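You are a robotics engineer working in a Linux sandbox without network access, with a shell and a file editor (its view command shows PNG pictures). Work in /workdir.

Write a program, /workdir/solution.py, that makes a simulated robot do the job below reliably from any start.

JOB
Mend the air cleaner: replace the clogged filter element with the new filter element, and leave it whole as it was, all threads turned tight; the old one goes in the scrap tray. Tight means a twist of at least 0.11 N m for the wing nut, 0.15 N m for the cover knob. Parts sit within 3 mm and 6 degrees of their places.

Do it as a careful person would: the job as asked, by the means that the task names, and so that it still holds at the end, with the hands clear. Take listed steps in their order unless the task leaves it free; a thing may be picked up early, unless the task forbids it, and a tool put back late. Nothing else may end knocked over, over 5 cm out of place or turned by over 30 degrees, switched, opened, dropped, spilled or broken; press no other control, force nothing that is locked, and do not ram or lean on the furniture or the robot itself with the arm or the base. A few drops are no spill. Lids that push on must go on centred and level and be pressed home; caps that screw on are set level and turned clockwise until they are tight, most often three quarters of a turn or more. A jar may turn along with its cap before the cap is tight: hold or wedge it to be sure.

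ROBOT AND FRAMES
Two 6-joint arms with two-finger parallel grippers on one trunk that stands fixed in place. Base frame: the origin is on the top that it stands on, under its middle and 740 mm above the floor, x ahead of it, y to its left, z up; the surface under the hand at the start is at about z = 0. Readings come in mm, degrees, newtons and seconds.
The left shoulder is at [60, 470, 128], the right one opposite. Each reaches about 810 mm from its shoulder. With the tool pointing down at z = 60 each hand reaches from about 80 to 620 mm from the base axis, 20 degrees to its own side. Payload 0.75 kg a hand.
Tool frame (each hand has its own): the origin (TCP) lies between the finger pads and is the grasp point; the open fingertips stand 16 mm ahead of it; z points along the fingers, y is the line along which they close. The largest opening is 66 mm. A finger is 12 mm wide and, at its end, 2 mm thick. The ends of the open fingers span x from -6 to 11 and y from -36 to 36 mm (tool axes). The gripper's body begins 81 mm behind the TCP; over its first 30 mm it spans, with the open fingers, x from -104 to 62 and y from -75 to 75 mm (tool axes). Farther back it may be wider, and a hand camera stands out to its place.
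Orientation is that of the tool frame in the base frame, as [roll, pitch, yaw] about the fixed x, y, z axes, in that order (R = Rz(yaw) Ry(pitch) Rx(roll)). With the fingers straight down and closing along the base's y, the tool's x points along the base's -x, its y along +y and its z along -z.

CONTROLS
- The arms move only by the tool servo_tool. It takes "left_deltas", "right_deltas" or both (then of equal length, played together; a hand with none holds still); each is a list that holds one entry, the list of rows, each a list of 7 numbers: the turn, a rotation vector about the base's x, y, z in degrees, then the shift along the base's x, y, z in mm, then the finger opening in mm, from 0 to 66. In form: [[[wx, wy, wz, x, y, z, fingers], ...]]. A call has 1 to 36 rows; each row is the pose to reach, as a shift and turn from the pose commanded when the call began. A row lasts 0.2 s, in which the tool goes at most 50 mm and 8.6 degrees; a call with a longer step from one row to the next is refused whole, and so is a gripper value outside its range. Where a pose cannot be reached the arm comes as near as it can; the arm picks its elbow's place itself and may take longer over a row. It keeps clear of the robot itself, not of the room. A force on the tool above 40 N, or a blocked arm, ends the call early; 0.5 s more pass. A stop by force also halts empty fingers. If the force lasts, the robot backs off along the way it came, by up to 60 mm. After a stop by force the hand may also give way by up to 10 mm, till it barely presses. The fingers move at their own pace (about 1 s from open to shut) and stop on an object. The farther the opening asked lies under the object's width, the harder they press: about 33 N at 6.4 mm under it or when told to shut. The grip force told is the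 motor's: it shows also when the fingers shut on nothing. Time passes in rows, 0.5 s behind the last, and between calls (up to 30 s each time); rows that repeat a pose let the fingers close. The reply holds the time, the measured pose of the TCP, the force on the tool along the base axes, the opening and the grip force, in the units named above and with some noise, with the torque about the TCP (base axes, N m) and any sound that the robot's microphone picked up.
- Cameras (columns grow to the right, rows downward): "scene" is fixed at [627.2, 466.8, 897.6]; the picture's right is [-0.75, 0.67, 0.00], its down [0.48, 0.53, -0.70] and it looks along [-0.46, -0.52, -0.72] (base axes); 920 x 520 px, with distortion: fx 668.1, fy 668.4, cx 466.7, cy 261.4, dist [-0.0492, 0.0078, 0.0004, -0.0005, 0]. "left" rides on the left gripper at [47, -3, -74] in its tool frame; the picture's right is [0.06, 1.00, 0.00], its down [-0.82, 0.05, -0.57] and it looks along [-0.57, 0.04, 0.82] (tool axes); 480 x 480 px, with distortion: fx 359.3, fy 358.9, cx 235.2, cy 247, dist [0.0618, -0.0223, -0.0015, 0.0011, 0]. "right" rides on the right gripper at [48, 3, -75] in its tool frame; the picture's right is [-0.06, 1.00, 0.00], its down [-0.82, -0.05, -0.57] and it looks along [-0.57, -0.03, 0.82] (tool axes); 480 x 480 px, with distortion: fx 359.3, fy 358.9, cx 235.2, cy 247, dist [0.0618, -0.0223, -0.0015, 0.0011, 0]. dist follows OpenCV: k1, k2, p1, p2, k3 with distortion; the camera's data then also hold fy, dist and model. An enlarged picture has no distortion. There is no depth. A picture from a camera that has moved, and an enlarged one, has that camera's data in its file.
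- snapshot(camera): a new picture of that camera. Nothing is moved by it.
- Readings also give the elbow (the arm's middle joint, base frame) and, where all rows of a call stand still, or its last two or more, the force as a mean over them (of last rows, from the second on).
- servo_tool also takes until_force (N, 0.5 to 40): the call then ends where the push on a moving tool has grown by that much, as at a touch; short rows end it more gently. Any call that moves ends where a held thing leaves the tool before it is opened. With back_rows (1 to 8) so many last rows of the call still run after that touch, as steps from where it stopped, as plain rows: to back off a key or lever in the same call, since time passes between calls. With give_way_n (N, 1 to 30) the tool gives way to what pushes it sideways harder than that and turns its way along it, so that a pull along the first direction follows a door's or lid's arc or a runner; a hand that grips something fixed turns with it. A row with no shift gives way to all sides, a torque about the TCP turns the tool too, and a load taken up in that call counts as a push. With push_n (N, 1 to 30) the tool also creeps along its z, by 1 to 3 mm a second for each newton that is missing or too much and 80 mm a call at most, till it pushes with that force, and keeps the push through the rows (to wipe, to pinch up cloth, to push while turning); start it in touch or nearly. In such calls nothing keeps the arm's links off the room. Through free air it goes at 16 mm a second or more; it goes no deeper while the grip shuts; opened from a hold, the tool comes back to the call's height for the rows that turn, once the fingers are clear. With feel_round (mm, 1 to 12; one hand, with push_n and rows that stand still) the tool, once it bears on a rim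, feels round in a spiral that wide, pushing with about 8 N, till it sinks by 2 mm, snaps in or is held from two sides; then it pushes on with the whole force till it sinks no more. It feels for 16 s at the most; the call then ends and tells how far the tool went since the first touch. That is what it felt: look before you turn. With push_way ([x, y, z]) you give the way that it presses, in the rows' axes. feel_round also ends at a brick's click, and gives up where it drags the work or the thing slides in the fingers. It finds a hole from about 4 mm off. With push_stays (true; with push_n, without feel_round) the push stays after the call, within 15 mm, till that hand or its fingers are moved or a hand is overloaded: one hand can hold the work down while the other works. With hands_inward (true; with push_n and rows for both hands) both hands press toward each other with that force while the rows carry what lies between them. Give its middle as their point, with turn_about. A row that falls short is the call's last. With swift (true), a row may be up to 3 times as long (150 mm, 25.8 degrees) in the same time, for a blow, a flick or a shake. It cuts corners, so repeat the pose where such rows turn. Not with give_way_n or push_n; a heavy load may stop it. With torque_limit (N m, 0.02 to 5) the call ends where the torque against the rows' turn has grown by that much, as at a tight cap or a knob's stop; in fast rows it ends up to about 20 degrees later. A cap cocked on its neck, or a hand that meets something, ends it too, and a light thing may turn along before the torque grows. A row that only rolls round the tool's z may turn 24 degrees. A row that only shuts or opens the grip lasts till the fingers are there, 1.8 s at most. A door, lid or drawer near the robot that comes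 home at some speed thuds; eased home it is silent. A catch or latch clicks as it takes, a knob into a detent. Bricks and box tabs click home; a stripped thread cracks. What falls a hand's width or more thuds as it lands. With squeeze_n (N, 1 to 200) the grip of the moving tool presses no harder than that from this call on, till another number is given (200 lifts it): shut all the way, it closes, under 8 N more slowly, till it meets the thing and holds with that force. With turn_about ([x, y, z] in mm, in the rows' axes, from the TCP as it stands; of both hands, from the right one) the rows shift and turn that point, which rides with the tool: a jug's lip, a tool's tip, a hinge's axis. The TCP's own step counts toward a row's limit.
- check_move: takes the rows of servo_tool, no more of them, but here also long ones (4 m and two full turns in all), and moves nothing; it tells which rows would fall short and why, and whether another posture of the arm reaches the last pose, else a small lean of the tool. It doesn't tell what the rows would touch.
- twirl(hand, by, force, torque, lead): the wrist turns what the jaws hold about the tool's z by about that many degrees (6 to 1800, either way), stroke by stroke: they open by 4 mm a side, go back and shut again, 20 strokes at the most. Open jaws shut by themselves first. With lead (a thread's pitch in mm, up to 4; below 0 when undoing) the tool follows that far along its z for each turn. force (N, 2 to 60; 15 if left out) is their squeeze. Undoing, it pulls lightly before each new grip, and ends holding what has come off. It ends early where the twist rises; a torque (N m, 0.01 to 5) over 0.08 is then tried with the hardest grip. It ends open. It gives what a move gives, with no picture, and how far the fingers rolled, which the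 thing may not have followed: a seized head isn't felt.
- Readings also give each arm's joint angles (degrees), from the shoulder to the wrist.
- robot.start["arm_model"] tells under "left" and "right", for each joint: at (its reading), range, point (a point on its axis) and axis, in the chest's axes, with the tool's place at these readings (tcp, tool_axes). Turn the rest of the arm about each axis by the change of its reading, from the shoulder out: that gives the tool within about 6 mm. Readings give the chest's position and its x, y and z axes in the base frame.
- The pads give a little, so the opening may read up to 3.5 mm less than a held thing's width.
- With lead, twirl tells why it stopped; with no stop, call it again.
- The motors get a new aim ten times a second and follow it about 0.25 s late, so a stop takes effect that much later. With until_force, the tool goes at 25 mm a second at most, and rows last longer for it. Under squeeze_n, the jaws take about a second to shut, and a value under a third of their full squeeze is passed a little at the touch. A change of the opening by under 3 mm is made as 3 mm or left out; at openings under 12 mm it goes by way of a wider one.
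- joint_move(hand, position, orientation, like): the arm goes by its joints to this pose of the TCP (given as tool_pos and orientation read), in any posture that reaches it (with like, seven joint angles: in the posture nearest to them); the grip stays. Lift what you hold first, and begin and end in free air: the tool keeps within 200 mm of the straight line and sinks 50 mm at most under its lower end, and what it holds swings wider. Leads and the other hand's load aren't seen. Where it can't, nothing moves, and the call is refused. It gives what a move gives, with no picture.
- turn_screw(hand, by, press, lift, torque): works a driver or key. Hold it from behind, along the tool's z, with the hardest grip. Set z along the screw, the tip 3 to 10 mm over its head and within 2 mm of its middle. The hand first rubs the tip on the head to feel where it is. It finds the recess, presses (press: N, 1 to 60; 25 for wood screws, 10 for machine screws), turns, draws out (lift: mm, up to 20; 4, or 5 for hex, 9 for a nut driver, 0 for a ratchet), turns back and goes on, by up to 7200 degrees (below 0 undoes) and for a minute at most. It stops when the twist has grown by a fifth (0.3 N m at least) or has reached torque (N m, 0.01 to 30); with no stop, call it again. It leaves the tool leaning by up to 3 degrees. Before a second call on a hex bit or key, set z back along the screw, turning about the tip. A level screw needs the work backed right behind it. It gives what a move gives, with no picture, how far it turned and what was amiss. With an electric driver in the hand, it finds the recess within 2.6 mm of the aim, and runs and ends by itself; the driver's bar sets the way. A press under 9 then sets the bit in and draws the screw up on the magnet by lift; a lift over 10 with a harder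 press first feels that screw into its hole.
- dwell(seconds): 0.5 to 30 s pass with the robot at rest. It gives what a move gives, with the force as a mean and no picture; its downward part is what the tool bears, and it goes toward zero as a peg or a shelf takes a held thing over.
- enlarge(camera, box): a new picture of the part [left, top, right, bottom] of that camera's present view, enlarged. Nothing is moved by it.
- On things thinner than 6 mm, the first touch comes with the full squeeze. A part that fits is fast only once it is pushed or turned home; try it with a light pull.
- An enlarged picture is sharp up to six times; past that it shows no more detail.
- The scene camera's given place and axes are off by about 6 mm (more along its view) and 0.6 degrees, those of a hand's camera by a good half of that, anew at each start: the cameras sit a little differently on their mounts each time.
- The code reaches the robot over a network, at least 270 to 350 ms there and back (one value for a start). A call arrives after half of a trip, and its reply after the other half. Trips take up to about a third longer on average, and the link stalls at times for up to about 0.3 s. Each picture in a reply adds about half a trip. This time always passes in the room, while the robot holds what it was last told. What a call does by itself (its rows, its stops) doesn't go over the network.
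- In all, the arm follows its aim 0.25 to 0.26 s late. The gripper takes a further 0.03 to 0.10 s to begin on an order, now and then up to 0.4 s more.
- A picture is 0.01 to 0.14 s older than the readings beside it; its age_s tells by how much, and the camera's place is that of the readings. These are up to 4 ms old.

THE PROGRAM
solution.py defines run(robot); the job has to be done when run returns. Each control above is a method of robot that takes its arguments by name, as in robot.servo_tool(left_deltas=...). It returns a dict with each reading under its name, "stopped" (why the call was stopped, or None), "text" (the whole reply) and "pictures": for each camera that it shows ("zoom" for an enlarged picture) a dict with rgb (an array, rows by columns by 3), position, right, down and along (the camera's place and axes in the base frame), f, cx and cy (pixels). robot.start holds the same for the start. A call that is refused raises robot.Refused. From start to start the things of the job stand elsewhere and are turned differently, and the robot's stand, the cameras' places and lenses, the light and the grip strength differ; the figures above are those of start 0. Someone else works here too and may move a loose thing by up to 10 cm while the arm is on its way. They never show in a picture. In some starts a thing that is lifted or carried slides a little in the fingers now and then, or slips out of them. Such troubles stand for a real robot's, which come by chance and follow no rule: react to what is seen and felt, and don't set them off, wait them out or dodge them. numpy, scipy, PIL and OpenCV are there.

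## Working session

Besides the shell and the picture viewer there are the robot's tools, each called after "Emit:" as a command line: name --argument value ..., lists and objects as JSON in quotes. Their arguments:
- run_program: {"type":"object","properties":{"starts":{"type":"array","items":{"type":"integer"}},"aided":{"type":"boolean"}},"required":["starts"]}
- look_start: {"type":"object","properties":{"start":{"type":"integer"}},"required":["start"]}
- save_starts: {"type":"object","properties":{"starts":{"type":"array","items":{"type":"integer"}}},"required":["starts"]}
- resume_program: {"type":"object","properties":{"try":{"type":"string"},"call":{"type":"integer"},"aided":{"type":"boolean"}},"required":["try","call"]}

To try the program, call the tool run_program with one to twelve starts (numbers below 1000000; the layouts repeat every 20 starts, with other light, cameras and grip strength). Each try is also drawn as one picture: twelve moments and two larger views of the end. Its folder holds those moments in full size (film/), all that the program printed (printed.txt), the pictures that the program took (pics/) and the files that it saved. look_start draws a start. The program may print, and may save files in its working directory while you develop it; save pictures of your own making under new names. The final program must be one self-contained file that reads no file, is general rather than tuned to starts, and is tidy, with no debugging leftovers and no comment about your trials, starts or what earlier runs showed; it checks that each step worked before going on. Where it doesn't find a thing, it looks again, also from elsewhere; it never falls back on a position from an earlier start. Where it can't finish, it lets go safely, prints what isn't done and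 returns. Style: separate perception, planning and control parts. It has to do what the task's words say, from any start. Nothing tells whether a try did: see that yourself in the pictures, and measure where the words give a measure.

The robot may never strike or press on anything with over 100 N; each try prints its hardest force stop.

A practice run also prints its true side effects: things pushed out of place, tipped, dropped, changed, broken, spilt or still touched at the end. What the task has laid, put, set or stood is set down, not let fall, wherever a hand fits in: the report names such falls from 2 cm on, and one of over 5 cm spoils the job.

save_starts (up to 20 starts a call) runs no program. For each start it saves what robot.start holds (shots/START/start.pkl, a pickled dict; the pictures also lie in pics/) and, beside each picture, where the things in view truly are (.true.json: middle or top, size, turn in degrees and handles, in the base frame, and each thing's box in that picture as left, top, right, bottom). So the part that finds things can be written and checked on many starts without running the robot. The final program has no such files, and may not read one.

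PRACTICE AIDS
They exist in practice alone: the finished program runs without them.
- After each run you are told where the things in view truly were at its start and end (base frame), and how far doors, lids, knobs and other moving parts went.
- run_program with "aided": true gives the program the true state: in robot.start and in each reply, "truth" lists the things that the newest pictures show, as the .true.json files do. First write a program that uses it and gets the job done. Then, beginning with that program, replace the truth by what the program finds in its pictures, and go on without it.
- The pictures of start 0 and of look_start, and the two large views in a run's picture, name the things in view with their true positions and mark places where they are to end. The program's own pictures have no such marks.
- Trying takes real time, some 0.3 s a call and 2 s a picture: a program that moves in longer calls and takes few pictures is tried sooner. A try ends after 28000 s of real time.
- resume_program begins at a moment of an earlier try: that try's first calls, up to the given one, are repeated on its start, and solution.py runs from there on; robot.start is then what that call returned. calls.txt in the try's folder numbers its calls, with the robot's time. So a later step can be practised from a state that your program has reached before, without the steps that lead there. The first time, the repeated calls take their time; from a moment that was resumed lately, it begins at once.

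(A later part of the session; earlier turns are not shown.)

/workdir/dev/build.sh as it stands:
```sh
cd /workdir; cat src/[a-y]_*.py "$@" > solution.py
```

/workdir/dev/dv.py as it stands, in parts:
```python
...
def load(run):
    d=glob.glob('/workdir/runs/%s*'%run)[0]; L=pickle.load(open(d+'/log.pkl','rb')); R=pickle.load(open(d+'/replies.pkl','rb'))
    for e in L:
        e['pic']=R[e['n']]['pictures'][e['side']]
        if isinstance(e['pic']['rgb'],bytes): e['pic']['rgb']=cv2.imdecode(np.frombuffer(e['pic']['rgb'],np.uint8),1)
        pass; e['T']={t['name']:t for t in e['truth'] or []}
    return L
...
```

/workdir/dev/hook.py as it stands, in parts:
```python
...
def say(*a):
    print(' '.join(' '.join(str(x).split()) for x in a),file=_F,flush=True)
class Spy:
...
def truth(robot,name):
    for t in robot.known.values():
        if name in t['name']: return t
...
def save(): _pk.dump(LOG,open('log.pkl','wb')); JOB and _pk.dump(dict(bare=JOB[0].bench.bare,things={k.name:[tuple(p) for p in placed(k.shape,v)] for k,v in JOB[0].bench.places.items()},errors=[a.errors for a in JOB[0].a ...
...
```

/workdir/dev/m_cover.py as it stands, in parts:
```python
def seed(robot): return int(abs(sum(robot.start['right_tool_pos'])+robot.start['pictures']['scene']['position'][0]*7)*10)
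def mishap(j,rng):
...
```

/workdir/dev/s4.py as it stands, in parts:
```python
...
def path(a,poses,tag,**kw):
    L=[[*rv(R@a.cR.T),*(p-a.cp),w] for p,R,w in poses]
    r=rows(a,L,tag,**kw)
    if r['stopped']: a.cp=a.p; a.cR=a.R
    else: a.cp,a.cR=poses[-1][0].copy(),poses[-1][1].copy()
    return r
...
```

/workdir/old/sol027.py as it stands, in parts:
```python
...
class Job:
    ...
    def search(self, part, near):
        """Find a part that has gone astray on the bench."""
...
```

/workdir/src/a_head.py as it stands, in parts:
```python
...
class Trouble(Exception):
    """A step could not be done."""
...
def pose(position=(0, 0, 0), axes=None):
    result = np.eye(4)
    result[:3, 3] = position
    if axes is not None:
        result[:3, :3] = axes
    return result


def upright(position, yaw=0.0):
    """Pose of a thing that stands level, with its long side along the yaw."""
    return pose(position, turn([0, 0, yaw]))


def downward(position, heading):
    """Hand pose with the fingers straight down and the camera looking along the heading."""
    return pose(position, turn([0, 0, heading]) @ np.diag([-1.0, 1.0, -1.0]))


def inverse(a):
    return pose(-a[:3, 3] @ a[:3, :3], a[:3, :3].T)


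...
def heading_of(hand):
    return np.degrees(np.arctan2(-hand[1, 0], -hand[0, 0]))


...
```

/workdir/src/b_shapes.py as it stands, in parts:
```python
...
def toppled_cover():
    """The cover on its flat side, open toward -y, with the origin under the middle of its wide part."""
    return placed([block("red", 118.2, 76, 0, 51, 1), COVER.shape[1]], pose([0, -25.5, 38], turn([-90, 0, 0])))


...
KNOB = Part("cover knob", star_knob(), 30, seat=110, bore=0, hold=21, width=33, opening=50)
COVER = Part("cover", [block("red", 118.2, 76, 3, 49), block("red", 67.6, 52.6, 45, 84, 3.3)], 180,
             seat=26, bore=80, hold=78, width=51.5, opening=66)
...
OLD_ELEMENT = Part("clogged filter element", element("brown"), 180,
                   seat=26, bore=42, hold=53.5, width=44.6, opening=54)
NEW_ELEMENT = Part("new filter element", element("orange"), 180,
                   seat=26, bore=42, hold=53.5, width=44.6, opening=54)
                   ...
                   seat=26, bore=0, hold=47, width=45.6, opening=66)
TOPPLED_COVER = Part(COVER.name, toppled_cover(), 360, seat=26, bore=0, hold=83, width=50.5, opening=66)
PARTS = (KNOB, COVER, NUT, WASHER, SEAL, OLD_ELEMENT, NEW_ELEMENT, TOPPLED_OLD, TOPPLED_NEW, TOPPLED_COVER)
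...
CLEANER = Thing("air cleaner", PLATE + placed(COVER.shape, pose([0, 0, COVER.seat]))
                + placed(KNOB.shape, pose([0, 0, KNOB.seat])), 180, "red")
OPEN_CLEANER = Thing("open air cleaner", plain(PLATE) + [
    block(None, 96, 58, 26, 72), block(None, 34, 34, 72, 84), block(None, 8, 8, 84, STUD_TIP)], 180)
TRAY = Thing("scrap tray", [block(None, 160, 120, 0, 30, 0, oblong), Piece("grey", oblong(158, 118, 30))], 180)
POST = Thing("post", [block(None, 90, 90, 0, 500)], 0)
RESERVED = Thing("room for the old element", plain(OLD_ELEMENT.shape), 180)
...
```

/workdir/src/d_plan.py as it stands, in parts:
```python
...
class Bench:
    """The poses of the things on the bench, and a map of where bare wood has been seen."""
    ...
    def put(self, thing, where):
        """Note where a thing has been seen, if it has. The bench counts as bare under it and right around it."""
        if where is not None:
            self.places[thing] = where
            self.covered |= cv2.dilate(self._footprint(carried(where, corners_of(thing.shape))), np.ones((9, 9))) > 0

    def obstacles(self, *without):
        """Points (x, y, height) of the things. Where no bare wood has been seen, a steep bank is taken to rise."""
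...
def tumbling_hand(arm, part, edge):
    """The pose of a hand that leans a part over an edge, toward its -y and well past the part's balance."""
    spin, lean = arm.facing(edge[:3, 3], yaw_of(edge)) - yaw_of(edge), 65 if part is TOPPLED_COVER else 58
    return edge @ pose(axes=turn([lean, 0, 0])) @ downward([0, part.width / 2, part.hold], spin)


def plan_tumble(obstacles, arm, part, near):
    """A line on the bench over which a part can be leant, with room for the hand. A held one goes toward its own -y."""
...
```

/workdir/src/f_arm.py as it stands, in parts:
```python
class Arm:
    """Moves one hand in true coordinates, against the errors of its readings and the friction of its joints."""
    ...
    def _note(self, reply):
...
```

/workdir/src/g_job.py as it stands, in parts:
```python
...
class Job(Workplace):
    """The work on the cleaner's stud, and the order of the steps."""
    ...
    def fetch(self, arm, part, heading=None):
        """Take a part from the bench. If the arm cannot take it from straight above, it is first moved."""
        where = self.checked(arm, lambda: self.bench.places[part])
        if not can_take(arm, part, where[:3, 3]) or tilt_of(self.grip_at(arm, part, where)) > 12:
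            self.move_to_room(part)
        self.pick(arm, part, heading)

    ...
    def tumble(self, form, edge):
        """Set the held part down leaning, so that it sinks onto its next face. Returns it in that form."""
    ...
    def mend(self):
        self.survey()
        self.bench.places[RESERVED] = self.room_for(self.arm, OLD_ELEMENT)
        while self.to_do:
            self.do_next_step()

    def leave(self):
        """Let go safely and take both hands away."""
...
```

Emit:
run_program --starts '[780,781,783,785,786,789,792,794]' --aided true

```text
start 780: the program ran to its end; ended at 859 s after 523 calls; force stops 0; side effects: none; picture: runs/067_start780/film.png
truly, at the start (base frame, mm): new filter element middle [122.0, -273.0, 23.0], turned 36.0 degrees; air cleaner cover middle [170.0, -70.0, 68.0], turned 90.0 degrees; cover knob middle [170.0, -70.0, 121.0], turned 90.0 degrees
truly, at the end (base frame, mm): new filter element middle [122.0, -273.0, 23.0], turned 36.0 degrees; foam sleeve middle [170.0, -70.0, 43.0], turned 90.0 degrees; sealing washer middle [170.0, -70.0, 76.0], turned 90.0 degrees; wide washer middle [170.0, -70.0, 82.0], turned 90.0 degrees; air cleaner cover middle [170.0, -70.0, 68.0], turned -90.0 degrees; wing nut middle [170.0, -70.0, 93.0], turned 90.0 degrees; cover knob middle [225.0, -232.0, 11.0], turned -113.0 degrees; clogged filter element middle [170.0, -70.0, 49.0], turned 90.0 degrees; scrap top [50.0, 200.0, 4.0], turned 90.0 degrees; scrap tray middle [50.0, 200.0, 15.0], turned 90.0 degrees

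start 781: the program ran to its end; ended at 632 s after 428 calls; force stops 0; side effects: none; picture: runs/067_start781/film.png
truly, at the start (base frame, mm): new filter element middle [119.0, -272.0, 23.0], turned 6.0 degrees; air cleaner cover middle [220.0, -120.0, 68.0], turned 90.0 degrees; cover knob middle [220.0, -120.0, 121.0], turned 90.0 degrees; scrap top [100.0, 150.0, 4.0], turned 90.0 degrees
truly, at the end (base frame, mm): new filter element middle [119.0, -272.0, 23.0], turned 6.0 degrees; foam sleeve middle [220.0, -120.0, 43.0], turned 90.0 degrees; sealing washer middle [220.0, -120.0, 76.0], turned 90.0 degrees; wide washer middle [220.0, -120.0, 82.0], turned 90.0 degrees; air cleaner cover middle [220.0, -119.0, 68.0], turned -91.0 degrees; wing nut middle [220.0, -120.0, 93.0], turned 90.0 degrees; cover knob middle [229.0, -282.0, 11.0], turned -110.0 degrees; clogged filter element middle [220.0, -120.0, 49.0], turned 90.0 degrees; scrap top [100.0, 150.0, 4.0], turned 90.0 degrees; scrap tray middle [100.0, 150.0, 15.0], turned 90.0 degrees

start 783: the program ran to its end; ended at 780 s after 501 calls; force stops 0; side effects: none; picture: runs/067_start783/film.png
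truly, at the start (base frame, mm): new filter element middle [213.0, 212.0, 23.0], turned -123.0 degrees; air cleaner cover middle [180.0, 20.0, 68.0], turned -90.0 degrees; cover knob middle [180.0, 20.0, 121.0], turned -90.0 degrees; scrap top [300.0, -250.0, 4.0], turned -90.0 degrees; scrap tray middle [300.0, -250.0, 15.0], turned -90.0 degrees; leaflet middle [503.0, 149.0, 133.0], turned -108.0 degrees
truly, at the end (base frame, mm): new filter element middle [213.0, 212.0, 23.0], turned -123.0 degrees; wide washer middle [180.0, 20.0, 82.0], turned -90.0 degrees; air cleaner cover middle [181.0, 20.0, 68.0], turned -90.0 degrees; wing nut middle [180.0, 20.0, 93.0], turned -90.0 degrees; cover knob middle [112.0, 175.0, 11.0], turned 113.0 degrees; scrap top [300.0, -250.0, 4.0], turned -90.0 degrees; scrap tray middle [300.0, -250.0, 15.0], turned -90.0 degrees; leaflet middle [503.0, 149.0, 133.0], turned -108.0 degrees

start 785: the program ran to its end; ended at 647 s after 423 calls; force stops 0; side effects: none; picture: runs/067_start785/film.png
truly, at the start (base frame, mm): new filter element middle [307.0, -102.0, 23.0], turned -172.0 degrees; air cleaner cover middle [170.0, -20.0, 68.0], turned 90.0 degrees; cover knob middle [170.0, -20.0, 121.0], turned 90.0 degrees; scrap tray middle [50.0, 250.0, 15.0], turned 90.0 degrees
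truly, at the end (base frame, mm): new filter element middle [307.0, -102.0, 23.0], turned -172.0 degrees; foam sleeve middle [170.0, -20.0, 43.0], turned 90.0 degrees; sealing washer middle [170.0, -20.0, 76.0], turned 90.0 degrees; wide washer middle [170.0, -20.0, 82.0], turned 90.0 degrees; air cleaner cover middle [171.0, -19.0, 68.0], turned -90.0 degrees; wing nut middle [170.0, -20.0, 93.0], turned 90.0 degrees; cover knob middle [173.0, -182.0, 11.0], turned -113.0 degrees; clogged filter element middle [170.0, -20.0, 49.0], turned 90.0 degrees; scrap top [50.0, 250.0, 4.0], turned 90.0 degrees; scrap tray middle [50.0, 250.0, 15.0], turned 90.0 degrees

start 786: the program ran to its end; ended at 867 s after 545 calls; force stops 0; side effects: none; picture: runs/067_start786/film.png
truly, at the start (base frame, mm): new filter element middle [338.0, 220.0, 23.0], turned 36.0 degrees; air cleaner cover middle [230.0, 70.0, 68.0], turned -90.0 degrees; cover knob middle [230.0, 70.0, 121.0], turned -90.0 degrees; scrap top [350.0, -200.0, 4.0], turned -90.0 degrees; scrap tray middle [350.0, -200.0, 15.0], turned -90.0 degrees; leaflet middle [522.0, 189.0, 133.0], turned -90.0 degrees
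truly, at the end (base frame, mm): new filter element middle [338.0, 220.0, 23.0], turned 36.0 degrees; foam sleeve middle [230.0, 70.0, 43.0], turned -90.0 degrees; sealing washer middle [230.0, 70.0, 76.0], turned -90.0 degrees; wide washer middle [230.0, 70.0, 82.0], turned -90.0 degrees; air cleaner cover middle [46.0, 178.0, 38.0], turned 90.0 degrees; wing nut middle [230.0, 70.0, 93.0], turned -90.0 degrees; cover knob middle [233.0, 230.0, 11.0], turned 93.0 degrees; clogged filter element middle [230.0, 70.0, 49.0], turned -90.0 degrees; scrap top [350.0, -200.0, 4.0], turned -90.0 degrees; scrap tray middle [350.0, -200.0, 15.0], turned -90.0 degrees; leaflet middle [522.0, 189.0, 133.0], turned -90.0 degrees

start 789: the program ran to its end; ended at 697 s after 450 calls; force stops 0; side effects: none; picture: runs/067_start789/film.png
truly, at the start (base frame, mm): new filter element middle [299.0, 342.0, 23.0], turned -97.0 degrees; air cleaner cover middle [180.0, 20.0, 68.0], turned -90.0 degrees; cover knob middle [180.0, 20.0, 121.0], turned -90.0 degrees; scrap top [300.0, -250.0, 4.0], turned -90.0 degrees; leaflet middle [544.0, -98.0, 133.0], turned -81.0 degrees; scrap tray middle [300.0, -250.0, 15.0], turned -90.0 degrees
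truly, at the end (base frame, mm): new filter element middle [299.0, 342.0, 23.0], turned -97.0 degrees; air cleaner cover middle [180.0, 20.0, 68.0], turned 90.0 degrees; wing nut middle [180.0, 20.0, 93.0], turned -90.0 degrees; cover knob middle [184.0, 183.0, 11.0], turned 112.0 degrees; scrap top [300.0, -250.0, 4.0], turned -90.0 degrees; scrap tray middle [300.0, -250.0, 15.0], turned -90.0 degrees

start 792: the program ran to its end; ended at 665 s after 416 calls; force stops 0; side effects: none; picture: runs/067_start792/film.png
truly, at the start (base frame, mm): new filter element middle [229.0, 246.0, 23.0], turned 56.0 degrees; air cleaner cover middle [230.0, 70.0, 68.0], turned -90.0 degrees; cover knob middle [230.0, 70.0, 121.0], turned -90.0 degrees; scrap top [350.0, -200.0, 4.0], turned -90.0 degrees; scrap tray middle [350.0, -200.0, 15.0], turned -90.0 degrees; leaflet middle [561.0, -10.0, 133.0], turned -87.0 degrees
truly, at the end (base frame, mm): new filter element middle [229.0, 246.0, 23.0], turned 56.0 degrees; wide washer middle [230.0, 70.0, 82.0], turned -90.0 degrees; air cleaner cover middle [230.0, 70.0, 68.0], turned -90.0 degrees; cover knob middle [351.0, 125.0, 11.0], turned 98.0 degrees; scrap top [350.0, -200.0, 4.0], turned -90.0 degrees; scrap tray middle [350.0, -200.0, 15.0], turned -90.0 degrees

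start 794: the program ran to its end; ended at 728 s after 460 calls; force stops 0; side effects: none; picture: runs/067_start794/film.png
truly, at the start (base frame, mm): new filter element middle [61.0, -198.0, 23.0], turned 92.0 degrees; air cleaner cover middle [170.0, -120.0, 68.0], turned 90.0 degrees; cover knob middle [170.0, -120.0, 121.0], turned 90.0 degrees
truly, at the end (base frame, mm): new filter element middle [61.0, -198.0, 23.0], turned 92.0 degrees; foam sleeve middle [170.0, -120.0, 43.0], turned 90.0 degrees; sealing washer middle [170.0, -120.0, 76.0], turned 90.0 degrees; wide washer middle [170.0, -120.0, 82.0], turned 90.0 degrees; air cleaner cover middle [170.0, -119.0, 68.0], turned 90.0 degrees; wing nut middle [170.0, -120.0, 93.0], turned 90.0 degrees; cover knob middle [173.0, -279.0, 11.0], turned -113.0 degrees; clogged filter element middle [170.0, -120.0, 49.0], turned 90.0 degrees; scrap top [50.0, 150.0, 4.0], turned 90.0 degrees; scrap tray middle [50.0, 150.0, 15.0], turned 90.0 degrees
```

```bash
cd /workdir; for d in runs/067_*; do echo "=== $d $(grep -E '^(DONE|FAILED)' $d/dev.txt)"; grep -E '###|!!! TR' $d/dev.txt | cut -c1-190; done; awk '/### seek/{c++} c>=1' runs/067_start785/dev.txt | cut -c1-200 | head -60
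```

```text
=== runs/067_start780 DONE 853.5
### UPSET call 265
!!! TROUBLE upset<do_next_step<dn<mend injected
### seek cover toppled [ 337.64 -190.86 38.09] yaw 13 tilt 20 call 354 true {'centre': [338.0, -191.0, 38.0], 'yaw': 12.0, 'tilt': 110}
!!! TROUBLE see_on_bench<pick<fetch<stand_cover_up the cover is not where it was
### seek cover toppled [ 299.17 -248.61 38.86] yaw 90 tilt 0 call 438 true {'centre': [299.0, -249.0, 38.0], 'yaw': 90.0, 'tilt': 90}
### tumble [ 370. -150. 0.] -14.989318839387488 call 457
### RESULT setbacks 2 [368.0, -183.0, 42.0] tilt 0
=== runs/067_start781 DONE 626.9
### UPSET call 269
!!! TROUBLE upset<do_next_step<dn<mend injected
### seek cover toppled [ 383.25 -259.29 39.25] yaw -7 tilt 0 call 346 true {'centre': [384.0, -260.0, 38.0], 'yaw': -8.0, 'tilt': 90}
### tumble [ 440. -350. 0.] -162.329653868041 call 368
### RESULT setbacks 1 [425.0, -307.0, 42.0] tilt 0
=== runs/067_start783 DONE 774.5
### UPSET call 269
!!! TROUBLE upset<do_next_step<dn<mend injected
### seek cover toppled [321.94 322.58 38.82] yaw 91 tilt 0 call 340 true {'centre': [323.0, 323.0, 38.0], 'yaw': -89.0, 'tilt': 90}
!!! TROUBLE play<play<go_straight<rise the cover left the fingers
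### seek cover toppled [332.6 315.47 38.47] yaw 90 tilt 0 call 414 true {'centre': [334.0, 316.0, 38.0], 'yaw': -89.0, 'tilt': 90}
### tumble [400. 390. 0.] -41.30713894301586 call 440
### RESULT setbacks 2 [370.0, 362.0, 42.0] tilt 0
=== runs/067_start785 DONE 641.2
### UPSET call 269
!!! TROUBLE upset<do_next_step<dn<mend injected
### seek cover toppled [ 311.92 -258.1 38.51] yaw -110 tilt 0 call 342 true {'centre': [312.0, -257.0, 38.0], 'yaw': 71.0, 'tilt': 90}
### tumble [ 280. -360. 0.] 171.87922397510292 call 364
### RESULT setbacks 1 [298.0, -344.0, 42.0] tilt 0
=== runs/067_start786 FAILED there is no room to turn the cover over
### UPSET call 254
!!! TROUBLE upset<do_next_step<dn<mend injected
### seek cover toppled [ 43.07 196.59 39.36] yaw -45 tilt 0 call 325 true {'centre': [42.0, 195.0, 38.0], 'yaw': -44.0, 'tilt': 90}
!!! TROUBLE plan_tumble<stand_cover_up<recover<do_next_step there is no room to turn the cover over
### seek cover toppled [ 46.92 179.29 37.85] yaw 89 tilt 0 call 406 true {'centre': [46.0, 178.0, 38.0], 'yaw': 90.0, 'tilt': 90}
!!! TROUBLE plan_tumble<stand_cover_up<recover<do_next_step there is no room to turn the cover over
### seek cover toppled [ 46.4 179.51 37.79] yaw 89 tilt 1 call 507 true {'centre': [46.0, 178.0, 38.0], 'yaw': 90.0, 'tilt': 90}
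!!! TROUBLE plan_tumble<stand_cover_up<recover<do_next_step there is no room to turn the cover over
=== runs/067_start789 DONE 691.4
### UPSET call 251
!!! TROUBLE upset<do_next_step<dn<mend injected
### seek cover toppled [ 25.71 210.28 38.16] yaw 124 tilt 20 call 342 true {'centre': [25.0, 210.0, 38.0], 'yaw': -56.0, 'tilt': 110}
### tumble [150. 270. 0.] -62.59020810915014 call 391
### RESULT setbacks 1 [114.0, 254.0, 42.0] tilt 0
=== runs/067_start792 DONE 659.5
### UPSET call 252
!!! TROUBLE upset<do_next_step<dn<mend injected
### seek cover toppled [ 59.54 190.12 39.9 ] yaw 26 tilt 0 call 323 true {'centre': [58.0, 188.0, 38.0], 'yaw': -154.0, 'tilt': 90}
### tumble [470. 310. 0.] -82.37853266907211 call 345
### RESULT setbacks 1 [444.0, 291.0, 42.0] tilt 0
=== runs/067_start794 DONE 723.7
### UPSET call 262
!!! TROUBLE upset<do_next_step<dn<mend injected
### seek cover toppled [ 223.39 -317.99 39.33] yaw 71 tilt 21 call 351 true {'centre': [224.0, -318.0, 38.0], 'yaw': 71.0, 'tilt': 110}
### tumble [ 310. -360. 0.] 174.1466250545624 call 400
### RESULT setbacks 1 [317.0, -325.0, 42.0] tilt 0
### seek cover toppled [ 311.92 -258.1 38.51] yaw -110 tilt 0 call 342 true {'centre': [312.0, -257.0, 38.0], 'yaw': 71.0, 'tilt': 90}
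343 t535 l travel<fly<withdraw [208.3 396.8 297.6] h-45 tl0.5 lag [-0.6 -0.1 0.5] F [ 5 -3 4] Tz -0.03 w 66.0  
344 t536 r travel<fly<view_from [ 235.8 -283. 220.5] h42 tl0.1 lag [-0.3 0.2 -0.3] F [1 0 4] Tz 0.03 w 66.0  
347 t540 r travel<fly<approach [ 283.3 -239.6 145.4] h71 tl0.1 lag [-0.1 -0. -0.3] F [0 0 4] Tz 0.02 w 66.0  
348 t542 r hover<approach<pick [ 283.4 -240. 137.7] h70 tl0.2 lag [-0. -0.1 -0.2] F [1 0 4] Tz 0.0 w 66.0  
349 t543 r hover<approach<pick [ 283.7 -239.8 130.1] h71 tl0.3 lag [-0.3 0.1 -0.4] F [1 0 5] Tz -0.02 w 66.0  
350 t544 r hover<approach<pick [ 283.8 -239.6 123.4] h71 tl0.2 lag [-0.4 0.2 -0.5] F [1 0 4] Tz 0.02 w 66.0  
SEE cover see_on_bench<pick c0.94 s0.90 v0.66 [ 283.3 -239.2 0.2] moved [-0.3 0.5 -0.3 -0.1 0. 0.1] ERR [-16. 4.8 0.2] yaw -179.7 tilt 0.1/90
353 t547 r glide<pick<fetch [ 283.3 -239.9 114.8] h71 tl0.1 lag [-0.1 0. -0.3] F [ 0 -1 4] Tz 0.03 w 66.0  
354 t548 r glide<pick<fetch [ 283.8 -239.3 106.3] h71 tl0.1 lag [-0.2 0. -0.2] F [0 0 4] Tz 0.04 w 66.0  
355 t549 r glide<pick<fetch [ 283.7 -239.3 98.3] h71 tl0.1 lag [-0.3 0.2 -0.5] F [0 0 4] Tz 0.07 w 66.0  
356 t550 r glide<pick<fetch [ 283.1 -239.7 94.1] h71 tl0.1 lag [-0.1 0. -0.3] F [0 1 3] Tz 0.04 w 66.0  
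357 t551 r glide<pick<fetch [ 283.6 -239.2 89.6] h71 tl0.1 lag [-0.2 0.1 -0.4] F [0 0 6] Tz 0.08 w 66.0  
358 t552 r glide<settle<pick [ 283.3 -239.6 87.5] h71 tl0.1 lag [-0.2 0. -0.3] F [1 1 5] Tz 0.04 w 66.0  
359 t554 r glide<settle<pick [ 283.5 -238.8 85. ] h70 tl0.1 lag [-0.2 -0. -0.1] F [1 0 4] Tz 0.06 w 66.0  
360 t554 r glide<settle<pick [ 283.5 -239.3 83.5] h71 tl0.1 lag [-0.2 0. -0.3] F [1 1 4] Tz -0.06 w 66.0  
SEE cover see_on_bench<pick c0.93 s0.83 v0.61 [ 283.2 -239.4 -0.1] moved [-0.1 -0.2 -0.3 -0.1 0. 0.1] ERR [-16.1 4.6 -0.1] yaw -179.6 tilt 0.1/90
363 t559 r grip<grasp<pick [ 283.5 -240.1 82.7] h71 tl0.3 lag [-0.2 -0.1 -0.2] F [2 2 7] Tz 0.04 w 52.1  
364 t561 r go_straight<rise<pick [ 283.4 -240.1 121.2] h71 tl0.3 lag [-1.5 -0.8 0.2] F [ 1 1 -7] Tz 0.05 w 52.1  
### tumble [ 280. -360. 0.] 171.87922397510292 call 364
365 t566 r travel<fly<tumble [ 288.8 -295. 133.9] h-8 tl0.1 lag [-0.2 0.1 -0.3] F [0 1 4] Tz -0.01 w 52.1  
366 t569 r travel<fly<approach [ 288.8 -294.4 89.7] h-8 tl64.3 lag [-0.2 -0.6 0.5] F [-5 -7 1] Tz 0.03 w 52.1  
367 t570 r hover<approach<tumble [ 289.6 -295.5 83. ] h-8 tl64.7 lag [-0.2 0.1 0.1] F [0 2 2] Tz -0.12 w 52.1  
368 t571 r hover<approach<tumble [ 288.6 -295.2 76.2] h-8 tl64.7 lag [-0.2 0.1 -0.1] F [1 1 4] Tz -0.02 w 52.1  
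369 t572 r hover<approach<tumble [ 289.4 -295.3 69.3] h-8 tl64.7 lag [-0.2 0.2 -0. ] F [0 0 3] Tz -0.08 w 52.1  
370 t574 r glide<tumble<tu [ 289.5 -295.5 65.4] h-8 tl64.9 lag [-0.5 0.3 -0.2] F [-1 0 4] Tz -0.09 w 52.1  
371 t574 r glide<tumble<tu [ 289.4 -295.8 61.7] h-8 tl64.9 lag [-0.3 0.2 -0. ] F [2 1 4] Tz -0.06 w 52.1  
372 t576 r glide<tumble<tu [ 289.3 -296. 58.6] h-8 tl64.9 lag [-0.2 0.2 -0.2] F [0 0 6] Tz 0.02 w 52.1  
373 t577 r glide<tumble<tu [ 289.2 -295.8 58.2] h-8 tl65.1 lag [ 0. 0.1 -0.6] F [-1 0 9] Tz -0.02 w 52.1  
374 t578 r relax<release<tumble [ 289.2 -295.8 58.2] h-8 tl65.1 lag [-0.7 -0.4 -0.1] F [-4 -4 0] Tz 0.09 w 52.1  
375 t579 r grip<release<tumble [ 289.3 -295.7 58.2] h-8 tl65.1 lag [-0.7 -0.3 -0.1] F [-4 -4 0] Tz 0.01 w 63.2  
376 t582 r travel<tumble<tu [ 289.3 -295.6 133.2] h-8 tl0.3 lag [-1.2 0.1 -0.2] F [7 4 1] Tz 0.0 w 63.2  
377 t585 r travel<fly<view_from [ 229.5 -353.1 219.5] h29 tl0.1 lag [-1.1 0.1 0.3] F [5 4 3] Tz -0.01 w 66.0  
SEE cover see_on_bench<stand_cover_up c0.96 s0.98 v1.00 [ 283.3 -331.7 0.9] moved [-2.1 -9.3 0.9 -0. -0. -3.5] ERR [-0.9 -0.7 0.9] yaw 0.1 tilt 0.0/0
### RESULT setbacks 1 [298.0, -344.0, 42.0] tilt 0
=== STEP install cover call 379 t 586.2
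380 t588 r travel<fly<view_from [ 225.3 -361.2 220.1] h27 tl0.4 lag [-0.6 -0.1 0.3] F [6 3 2] Tz 0.01 w 66.0  
383 t595 r travel<fly<approach [ 283.4 -330.8 142.4] h168 tl0.1 lag [-0.1 0.4 -0.7] F [0 0 4] Tz 0.0 w 66.0  
384 t596 r hover<approach<pick [ 283.1 -331.2 133.1] h168 tl0.1 lag [-0.1 0.2 -0.5] F [1 0 5] Tz -0.04 w 66.0  
385 t598 r hover<approach<pick [ 282.9 -331.3 126.2] h168 tl0.1 lag [-0. 0.1 -0.3] F [-1 0 4] Tz 0.02 w 66.0  
386 t598 r hover<approach<pick [ 282.8 -331.9 119. ] h168 tl0.1 lag [ 0.1 -0.1 -0.2] F [0 1 4] Tz -0.01 w 66.0  
SEE cover see_on_bench<pick c0.98 s0.99 v0.69 [ 285.6 -332. -0.2] moved [ 2.3 -0.3 -1.1 -0. -0. 0.1] ERR [ 1.4 -1. -0.2] yaw 0.2 tilt 0.1/0
389 t602 r glide<pick<fetch [ 285.2 -332.3 109.9] h168 tl0.5 lag [ 0. -0.1 -0.2] F [ 0 -1 4] Tz 0.01 w 66.0  
390 t603 r glide<pick<fetch [ 285.5 -332.2 101.3] h168 tl0.5 lag [-0. 0. -0.2] F [0 0 4] Tz -0.02 w 66.0  
391 t604 r glide<pick<fetch [ 285.1 -331.9 92.1] h168 tl0.5 lag [-0.1 -0.1 -0.1] F [1 0 4] Tz -0.06 w 66.0  
392 t605 r glide<pick<fetch [ 285.6 -331.7 84.6] h169 tl0.5 lag [ 0. 0. -0.3] F [ 1 -1 5] Tz -0.04 w 66.0  
393 t606 r glide<pick<fetch [ 285.6 -331.7 84.2] h169 tl0.5 lag [ 0. 0. -0.3] F [ 0 -1 5] Tz -0.07 w 66.0  
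394 t607 r glide<settle<pick [ 285.7 -331.8 82.3] h169 tl0.6 lag [ 0.1 -0.1 -0.1] F [0 0 4] Tz -0.07 w 66.0  
395 t608 r glide<settle<pick [ 285.9 -331.4 80.2] h169 tl0.6 lag [-0. 0. -0.1] F [0 1 4] Tz -0.06 w 66.0  
396 t610 r glide<settle<pick [ 285.2 -331.9 78. ] h168 tl0.7 lag [ 0.2 -0.2 -0. ] F [1 1 4] Tz -0.07 w 66.0  
SEE cover see_on_bench<pick c0.98 s0.88 v0.62 [ 284.9 -331.5 -0.2] moved [-0.7 0.5 -0. -0. 0. -0.8] ERR [ 0.7 -0.4 -0.2] yaw -0.6 tilt 0.1/0
399 t614 r grip<grasp<pick [ 284.6 -332.1 76. ] h168 tl0.5 lag [-0.1 -0.3 0.1] F [0 0 3] Tz -0.04 w 51.1  
400 t615 r go_straight<rise<pick [ 284.6 -332.2 115.7] h168 tl0.7 lag [-1. -0.9 0.4] F [ 1 0 -7] Tz -0.02 w 51.1  
401 t620 r travel<fly<approach [158.7 -7.7 147.3] h90 tl0.2 lag [-0.2 -0.2 -0.3] F [0 0 3] Tz -0.03 w 51.1  
402 t621 r hover<approach<slide_on [159.2 -7.1 139.3] h90 tl0.3 lag [-0.5 0.1 -0.5] F [-1 0 3] Tz -0.03 w 51.1  
403 t622 r hover<approach<slide_on [160.4 -6.6 134. ] h89 tl0.3 lag [-0.8 0.3 -0.5] F [0 4 3] Tz 0.0 w 51.1  
404 t623 r hover<approach<slide_on [160. -7. 125.7] h89 tl0.3 lag [-0.5 0.4 -0.6] F [0 1 3] Tz 0.03 w 51.1  
SEE cover see_held<slide_on c0.98 s0.91 v0.55 [160.6 -7.9 47.7] moved [ 0.2 -0.2 -0.8 -0.8 0.1 -0.1] ERR [ 0.3 -0.6 -0.3] yaw -0.1 tilt 1.1/1
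SEE cover see_held<slide_on c0.98 s0.88 v0.55 [160.7 -7.4 47.9] moved [ 0.3 0.2 -0.6 -0.1 -0. -0. ] ERR [ 0.3 -0.7 -0.1] yaw -0.0 tilt 0.4/1
407 t626 r glide<slide_on<install [159.9 -7.2 120.7] h89 tl0.3 lag [-0.4 0.1 -0.3] F [-1 1 4] Tz 0.02 w 51.1  
```

```bash
cd /workdir; grep -B14 "TROUBLE see_on_bench<pick<fetch<stand_cover" runs/067_start780/dev.txt | cut -c1-190; echo; grep -B9 "TROUBLE play" runs/067_start783/dev.txt | cut -c1-190; echo; grep -h "grip<grasp" runs/067_*/dev.txt | grep -E "w 5[0-9]" | awk '{print $NF}' | sort | uniq -c; grep "grip<grasp" runs/067_start786/dev.txt | tail -3 | cut -c1-120; cat dev/t_tumble.py; cat dev/t_map.py
```

```text
376 t624 r glide<set_down<park [ 338.8 -160.5 85.7] h90 tl0.4 lag [-0.4 0.1 -0.4] F [0 0 4] Tz -0.04 w 52.0  
377 t625 r glide<set_down<park [ 339. -160.3 83. ] h90 tl0.3 lag [-0.2 -0.1 -0.1] F [1 1 5] Tz 0.03 w 52.0  
378 t626 r glide<set_down<park [ 339.2 -160.1 82.9] h90 tl0.5 lag [-0. 0.2 -0.4] F [ 4 3 13] Tz 0.13 w 52.0  
379 t627 r relax<release<set_down [ 339.1 -160.2 82.9] h90 tl0.5 lag [-1. -0.5 0. ] F [ 4 3 -2] Tz 0.01 w 52.0  
380 t628 r grip<release<set_down [ 339.1 -160.2 83. ] h90 tl0.5 lag [-0.9 -0.4 -0. ] F [ 4 2 -2] Tz 0.03 w 66.1  
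381 t630 r go_straight<rise<set_down [ 338.8 -160.4 122.4] h90 tl0.7 lag [-1.5 -1.1 0.5] F [ 3 1 -5] Tz 0.0 w 66.1  
SEE cover see_on_bench<set_down c0.93 s0.87 v0.70 [ 341.4 -159.8 0.4] moved [ 0.4 0.1 0.4 0. -0. -0.1] ERR [17.2 -0.7 0.4] yaw 0.0 tilt 0.0/90
384 t635 r travel<fly<view_from [ 295.4 -207.3 221. ] h47 tl0.3 lag [-1.1 -0.3 0.2] F [7 7 2] Tz 0.03 w 66.1  
387 t642 r travel<fly<approach [ 340.5 -160.7 144.2] h-89 tl0.1 lag [-0. -0.4 -0. ] F [1 0 4] Tz 0.02 w 66.1  
388 t643 r hover<approach<pick [ 340.9 -160.3 134.3] h-90 tl0.3 lag [-0.3 -0.3 0. ] F [-2 -3 1] Tz 0.02 w 66.1  
389 t644 r hover<approach<pick [ 340.6 -160.7 129. ] h-90 tl0.1 lag [-0.2 -0.4 -0. ] F [2 2 4] Tz 0.05 w 66.1  
390 t645 r hover<approach<pick [ 340.9 -160.3 123.4] h-90 tl0.1 lag [-0.1 -0.3 -0.1] F [1 1 4] Tz 0.0 w 66.1  
SEE cover see_on_bench<pick c0.08 s0.00 v0.00 [ 341.4 -159.8 0.4] moved [0. 0. 0. 0. 0. 0.] 
SEE cover sightings<find c0.95 s0.81 v0.74 [ 310.5 -245.7 0.2] moved [ 8. -1.9 0.2 -0. -0.1 -0.6] ERR [16.8 0.6 0.2] yaw -0.5 tilt 0.1/90
!!! TROUBLE see_on_bench<pick<fetch<stand_cover_up the cover is not where it was

355 t559 l glide<pick<fetch [335.4 310.6 109.8] h-89 tl0.4 lag [-0.1 0.2 -0.4] F [0 0 4] Tz -0.02 w 66.0  
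356 t560 l glide<pick<fetch [335.6 312.1 104.5] h-89 tl0.1 lag [ 0. 0.3 -0.7] F [1 0 4] Tz -0.03 w 66.0  
357 t561 l glide<pick<fetch [335.6 311.3 96.5] h-89 tl0.2 lag [-0.1 0.2 -0.4] F [0 0 4] Tz -0.01 w 66.0  
358 t562 l glide<pick<fetch [334.6 311. 88.9] h-89 tl0.4 lag [ 0. -0. -0.3] F [1 0 4] Tz -0.03 w 66.0  
359 t563 l glide<settle<pick [334.6 311.5 86.8] h-89 tl0.4 lag [ 0.1 -0.2 -0.2] F [ 1 -1 3] Tz -0.03 w 66.0  
360 t564 l glide<settle<pick [334.7 311.6 84.4] h-89 tl0.4 lag [ 0.1 -0.2 -0.1] F [ 1 -1 5] Tz -0.01 w 66.0  
361 t565 l glide<settle<pick [335.3 311.3 82.3] h-89 tl0.4 lag [-0. -0.1 -0.2] F [ 0 -1 4] Tz -0.02 w 66.0  
SEE cover see_on_bench<pick c0.93 s0.82 v0.59 [335. 311.9 -0.1] moved [-0.4 0.7 0.3 0.1 0. 0.1] ERR [14.3 0.4 -0.1] yaw -179.4 tilt 0.2/90
364 t570 l grip<grasp<pick [334.8 311.5 81.3] h-89 tl0.5 lag [-0.1 -0.2 -0.1] F [ 2 -1 6] Tz -0.05 w 51.9  
!!! TROUBLE play<play<go_straight<rise the cover left the fingers

      3 50.9
     11 51.0
      3 51.1
      6 51.2
      2 51.9
      2 52.0
      8 52.1
      2 52.2
344 t506 l grip<grasp<pick [ 48.2 185.3 82.2] h135 tl0.3 lag [-0.1 -0.2 -0.2] F [-1 -1 2] Tz -0.01 w 52.1  
425 t640 l grip<grasp<pick [ 79.5 180.1 82. ] h-90 tl0.4 lag [-0.1 -0.1 -0.1] F [0 5 4] Tz -0.01 w 52.1  
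526 t823 l grip<grasp<pick [ 77.8 181. 81.8] h-91 tl0.8 lag [ 0. -0.3 -0.2] F [-1 -1 6] Tz 0.0 w 52.1  
import sys,time,re; sys.path.insert(0,'/workdir/dev')
from dv import *
from multiprocessing import Pool
def one(d):
    try:
        b=pickle.load(open(d+'/bench.pkl','rb')); rec=pickle.load(open(d+'/replies.pkl','rb')); L=pickle.load(open(d+'/log.pkl','rb'))
        n=int(re.search(r'STEP install new filter element call (\d+)',open(d+'/dev.txt').read())[1])
    except Exception as e: return None
    class R: start=rec[0]
    side=[e for e in L if e['n']<=n][-1]['side']; arm=Arm(R,side); arm.errors=b['errors'][side=='right']; arm._note(rec[n-1])
    B=Bench(); B.bare=b['bare']; K={}
    for e in L:
        if e['n']<=n+3:
            for t in e['truth'] or []: K[t['name']]=(t,e['frame'])
    F=L[-1]['frame']
    for p in (KNOB,COVER,NUT,WASHER,SEAL,OLD_ELEMENT,TRAY,NEW_ELEMENT):
        t=next((v[0] for k,v in K.items() if k==p.name or (p is COVER and 'cleaner cover' in k)),None)
        if t: B.put(p,F@upright([*t['centre'][:2],0],t['yaw']))
    B.put(OPEN_CLEANER,b['cleaner']); B.places[POST]=pose(arm.errors[6:9])
    o=B.obstacles(NEW_ELEMENT); t0=time.time()
    try:
        e=plan_tumble(o,arm,TOPPLED_NEW,B.places[NEW_ELEMENT][:3,3]); h=tumbling_hand(arm,TOPPLED_NEW,e)
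        r='%s yaw %.0f angles %s'%(e[:2,3],yaw_of(e),np.round(arm._angles_for(h,arm.angles)))
    except Trouble: r='NO ROOM'
    return int(d.split('start')[1])%20,d[14:],side[0],r,'%.0fs'%(time.time()-t0)
if __name__=='__main__':
    ds={}
    for d in sorted(glob.glob('/workdir/runs/05[2-9]_*')):
        if os.path.exists(d+'/bench.pkl'): ds[int(d.split('start')[1])%20]=d
    with Pool(4) as P:
        for r in sorted(x for x in P.map(one,list(ds.values())) if x): print(*r)
import sys; sys.path.insert(0,'/workdir/dev')
from t_grip import *
ims=[]
for run in sys.argv[1:]:
    j=job(run); T={t['name']:t for t in j.R[0]['truth']}; L=pickle.load(open('/workdir/runs/%s/log.pkl'%run,'rb')); F=L[-1]['frame']
    for e in L[:60]:
        for t in e['truth'] or []: T.setdefault(t['name'],t)
    for th,k in ((NEW_ELEMENT,'new filter element'),(TRAY,'scrap tray')): j.bench.put(th,F@upright([*T[k]['centre'][:2],0],T[k]['yaw']))
    ob=j.bench.obstacles(); im=np.full((200,300,3),200,np.uint8)
    ij=((ob[:,:2]-CORNER)/CELL).astype(int); im[ij[:,0],ij[:,1]]=np.where(ob[:,2:]>400,(60,60,60),(0,0,200))
    for x in range(40,500,5):
        for y in range(-400,401,5):
            p=np.array([x,y,0.])
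            if all(can_take(a,OLD_ELEMENT,p,8) for a in j.arms): i,k=((p[:2]-CORNER)/CELL).astype(int); im[i,k,1]=255
    im=cv2.resize(im,None,fx=4,fy=4,interpolation=cv2.INTER_NEAREST)
    if 'leaflet' in T:
        t=T['leaflet']; c=carried(F@upright([*t['centre'][:2],0],t['yaw']),oblong(*t['size'][:2],0)); cv2.polylines(im,[(((c[:,:2]-CORNER)/CELL+.5)*4)[:,::-1].astype(np.int32)],True,(255,0,0),1)
    ims.append(np.ascontiguousarray(im[200:780,200:1000][::-1,::-1]))
sheet(ims,2,labels=sys.argv[1:])
```

```bash
cd /workdir; sed -i 's/^TOPPLED_COVER = Part(COVER.name, toppled_cover(), 360, seat=26, bore=0, hold=83, width=50.5/TOPPLED_COVER = Part(COVER.name, toppled_cover(), 360, seat=26, bore=0, hold=83, width=52/; s/block("red", 118.2, 76, 0, 51, 1), COVER.shape\[1\]\], pose(\[0, -25.5, 38\]/block("red", 118.2, 76, 0, 52, 1), COVER.shape[1]], pose([0, -26, 38]/' src/b_shapes.py; grep -n "toppled_cover\|-26, 38" src/b_shapes.py
cat > dev/t_tumble2.py <<'EOF'
import sys,time,re; sys.path.insert(0,'/workdir/dev')
from dv import *
from multiprocessing import Pool
def one(d):
    try:
        b=pickle.load(open(d+'/bench.pkl','rb')); rec=pickle.load(open(d+'/replies.pkl','rb')); L=pickle.load(open(d+'/log.pkl','rb')); txt=open(d+'/dev.txt').read()
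        ns=[int(re.search(r'STEP %s call (\d+)'%k,txt)[1]) for k in ('remove wing nut','install cover')]
    except Exception as e: return None
    out=[]
    for n in ns:
        class R: start=rec[0]
        side=[e for e in L if e['n']<=n][-1]['side']; arm=Arm(R,side); arm.errors=b['errors'][side=='right']; arm._note(rec[n-1])
        B=Bench(); B.bare=b['bare']; K={}
        for e in L:
            if e['n']<=n+3:
                for t in e['truth'] or []: K[t['name']]=(t,e['frame'])
        F=L[-1]['frame']
        for p in (KNOB,TRAY,NEW_ELEMENT if n==ns[0] else OLD_ELEMENT):
            t=next((v[0] for k,v in K.items() if k==p.name),None)
            if t: B.put(p,F@upright([*t['centre'][:2],0],t['yaw']))
        B.put(OPEN_CLEANER,b['cleaner']); B.put(CLEANER,b['cleaner']); B.places[POST]=pose(arm.errors[6:9]); o=B.obstacles()
        for spin in (0,180):
            arm.part=TOPPLED_COVER; arm.held=inverse(downward([0,0,83],spin))
            try: e=plan_tumble(o,arm,TOPPLED_COVER,b['cleaner'][:3,3]); out.append('%4.0f,%4.0f'%tuple(e[:2,3]))
            except Trouble: out.append('  NO ROOM')
    return int(d.split('start')[1])%20,d[14:],side[0],' | '.join(out)
if __name__=='__main__':
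    ds={}
    for d in sorted(glob.glob('/workdir/runs/05[2-9]_*')):
        if os.path.exists(d+'/bench.pkl') and 'STEP install cover call' in open(d+'/dev.txt').read(): ds[int(d.split('start')[1])%20]=d
    with Pool(4) as P:
        for r in sorted(x for x in P.map(one,list(ds.values())) if x): print(*r)
EOF
time python dev/t_tumble2.py
```

```text
82:def toppled_cover():
84:    return placed([block("red", 118.2, 76, 0, 52, 1), COVER.shape[1]], pose([0, -26, 38], turn([-90, 0, 0])))
150:TOPPLED_COVER = Part(COVER.name, toppled_cover(), 360, seat=26, bore=0, hold=83, width=52, opening=66)
0 055_start600 r  330,  30 |  430,-250 |  400, -60 |  180,-230
1 059_start701 r  360,-110 |  340,-380 |  360,-110 |  340,-380
2 056_start622 r  210,  70 |  350, -30 |  270, -30 |  320,-270
3 059_start703 l   NO ROOM |   NO ROOM |  340, 310 |  250, 150
4 059_start1104 l  440, 270 |  340, 130 |  180, 270 |  340, 130
5 058_start1105 r   50,-210 |  280,-350 |  260,-120 |  310,-320
6 058_start1106 l   NO ROOM |  330, 340 |   NO ROOM |  330, 340
7 058_start1107 l  430, 330 |   NO ROOM |  420, 340 |  380,  70
8 059_start708 l   NO ROOM |   NO ROOM |  320, 360 |  360,  80
9 059_start709 l  170, 280 |  330,  50 |  170, 280 |  280, 160
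10 059_start710 l  240, 300 |   NO ROOM |  240, 300 |  390,  70
11 056_start631 r  210,-260 |  470,-290 |  210,-260 |  210,-280
12 059_start712 l  470, 300 |   NO ROOM |  220, 270 |  130, 250
13 059_start713 l  140, 230 |   NO ROOM |  210, 240 |  240, 150
14 056_start634 r  300,-150 |  410,-100 |  300,-150 |  410,-100
15 059_start715 l   NO ROOM |   NO ROOM |   NO ROOM |  390, 140
16 059_start716 r   90,-210 |  220,-260 |  220,-200 |  360,-310
17 055_start617 l   NO ROOM |  270, -30 |  310, 310 |  200, 210
18 058_start1118 l  410, 320 |   NO ROOM |  320, 330 |  310,  80
19 059_start719 l  440, 330 |   NO ROOM |  320, 350 |  370,  90
real	7m38.005s
user	13m15.527s
sys	0m0.711s
```

```bash
cd /workdir; cat > dev/m_both.py <<'EOF'
def overturn(j):
    state=[]
    def upset(part):
        arm=j.arm
        if state:
            t=truth(j.robot,'new filter'); say('### RESULT element setbacks',j.setbacks,t['centre'],'tilt',t.get('tilt')); return
        state.append(1); edge=plan_tumble(j.bench.obstacles(part,RESERVED),arm,part,j.bench.places[part][:3,3])
        j.fetch(arm,part,heading_of(tumbling_hand(arm,part,edge))); j.bench.places.pop(j.tumble(part,edge)); raise Trouble('injected')
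    return upset
def run(robot):
    robot=Spy(robot); rng=np.random.default_rng(seed(robot))
    try:
        j=Job(robot)
        j.to_do=[('test',overturn(j),NEW_ELEMENT)]+j.to_do[:2]+[('test',mishap(j,rng),COVER),('fit',j.install,COVER)]
        try: j.mend(); say('DONE',robot.t)
        except (Trouble,robot.Refused) as t: say('FAILED',t)
        j.leave()
    finally: save()
EOF
sh dev/build.sh dev/hook.py dev/m_cover.py dev/m_both.py; python -c "import solution"
```

```text
(no output)
```

Emit:
run_program --starts '[796,797,804,811]' --aided true

```text
start 796: the program ran to its end; ended at 1080 s after 726 calls; force stops 0; side effects: none; picture: runs/068_start796/film.png
truly, at the start (base frame, mm): new filter element middle [295.0, -177.0, 23.0], turned 80.0 degrees; air cleaner cover middle [220.0, -20.0, 68.0], turned 90.0 degrees; cover knob middle [220.0, -20.0, 121.0], turned 90.0 degrees; scrap top [100.0, 250.0, 4.0], turned 90.0 degrees; scrap tray middle [100.0, 250.0, 15.0], turned 90.0 degrees
truly, at the end (base frame, mm): new filter element middle [304.0, -213.0, 23.0], turned 52.0 degrees; foam sleeve middle [220.0, -20.0, 43.0], turned 90.0 degrees; sealing washer middle [220.0, -20.0, 76.0], turned 90.0 degrees; wide washer middle [220.0, -20.0, 82.0], turned 90.0 degrees; air cleaner cover middle [220.0, -20.0, 68.0], turned 90.0 degrees; wing nut middle [220.0, -20.0, 93.0], turned 90.0 degrees; cover knob middle [213.0, -177.0, 11.0], turned -112.0 degrees; clogged filter element middle [220.0, -20.0, 49.0], turned 90.0 degrees; scrap top [100.0, 250.0, 4.0], turned 90.0 degrees; scrap tray middle [100.0, 250.0, 15.0], turned 90.0 degrees

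start 797: the program ran to its end; ended at 1030 s after 653 calls; force stops 0; side effects: none; picture: runs/068_start797/film.png
truly, at the start (base frame, mm): new filter element middle [321.0, 250.0, 23.0], turned -83.0 degrees; air cleaner cover middle [130.0, 70.0, 68.0], turned -90.0 degrees; cover knob middle [130.0, 70.0, 121.0], turned -90.0 degrees; scrap top [250.0, -200.0, 4.0], turned -90.0 degrees; leaflet middle [509.0, 27.0, 133.0], turned -94.0 degrees; scrap tray middle [250.0, -200.0, 15.0], turned -90.0 degrees
truly, at the end (base frame, mm): new filter element middle [308.0, 273.0, 23.0], turned -6.0 degrees; wide washer middle [130.0, 70.0, 82.0], turned -90.0 degrees; air cleaner cover middle [130.0, 69.0, 68.0], turned -90.0 degrees; cover knob middle [128.0, 233.0, 11.0], turned 112.0 degrees; scrap top [250.0, -200.0, 4.0], turned -90.0 degrees; scrap tray middle [250.0, -200.0, 15.0], turned -90.0 degrees

start 804: the program ran to its end; ended at 1013 s after 620 calls; force stops 0; side effects: none; picture: runs/068_start804/film.png
truly, at the start (base frame, mm): new filter element middle [121.0, 232.0, 23.0], turned 23.0 degrees; air cleaner cover middle [180.0, 20.0, 68.0], turned -90.0 degrees; cover knob middle [180.0, 20.0, 121.0], turned -90.0 degrees; scrap top [300.0, -250.0, 4.0], turned -90.0 degrees; scrap tray middle [300.0, -250.0, 15.0], turned -90.0 degrees; leaflet middle [571.0, -17.0, 133.0], turned -96.0 degrees
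truly, at the end (base frame, mm): new filter element middle [127.0, 223.0, 23.0], turned 111.0 degrees; foam sleeve middle [180.0, 20.0, 43.0], turned -90.0 degrees; wide washer middle [180.0, 20.0, 82.0], turned -90.0 degrees; air cleaner cover middle [352.0, 238.0, 38.0], turned -87.0 degrees; wing nut middle [180.0, 20.0, 93.0], turned -90.0 degrees; cover knob middle [226.0, 183.0, 11.0], turned 112.0 degrees; clogged filter element middle [180.0, 20.0, 49.0], turned -90.0 degrees; scrap top [300.0, -250.0, 4.0], turned -90.0 degrees; scrap tray middle [300.0, -250.0, 15.0], turned -90.0 degrees

start 811: the program ran to its end; ended at 760 s after 498 calls; force stops 0; side effects: none; picture: runs/068_start811/film.png
truly, at the start (base frame, mm): new filter element middle [64.0, -262.0, 23.0], turned 171.0 degrees; air cleaner cover middle [220.0, -20.0, 68.0], turned 90.0 degrees; cover knob middle [220.0, -20.0, 121.0], turned 90.0 degrees; scrap top [100.0, 250.0, 4.0], turned 90.0 degrees; scrap tray middle [100.0, 250.0, 15.0], turned 90.0 degrees
truly, at the end (base frame, mm): new filter element middle [64.0, -262.0, 23.0], turned 171.0 degrees; foam sleeve middle [220.0, -20.0, 43.0], turned 90.0 degrees; sealing washer middle [220.0, -20.0, 76.0], turned 90.0 degrees; wide washer middle [220.0, -20.0, 82.0], turned 90.0 degrees; air cleaner cover middle [220.0, -20.0, 68.0], turned -91.0 degrees; wing nut middle [220.0, -20.0, 93.0], turned 90.0 degrees; cover knob middle [224.0, -184.0, 11.0], turned -108.0 degrees; clogged filter element middle [220.0, -20.0, 49.0], turned 90.0 degrees; scrap top [100.0, 250.0, 4.0], turned 90.0 degrees; scrap tray middle [100.0, 250.0, 15.0], turned 90.0 degrees
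```

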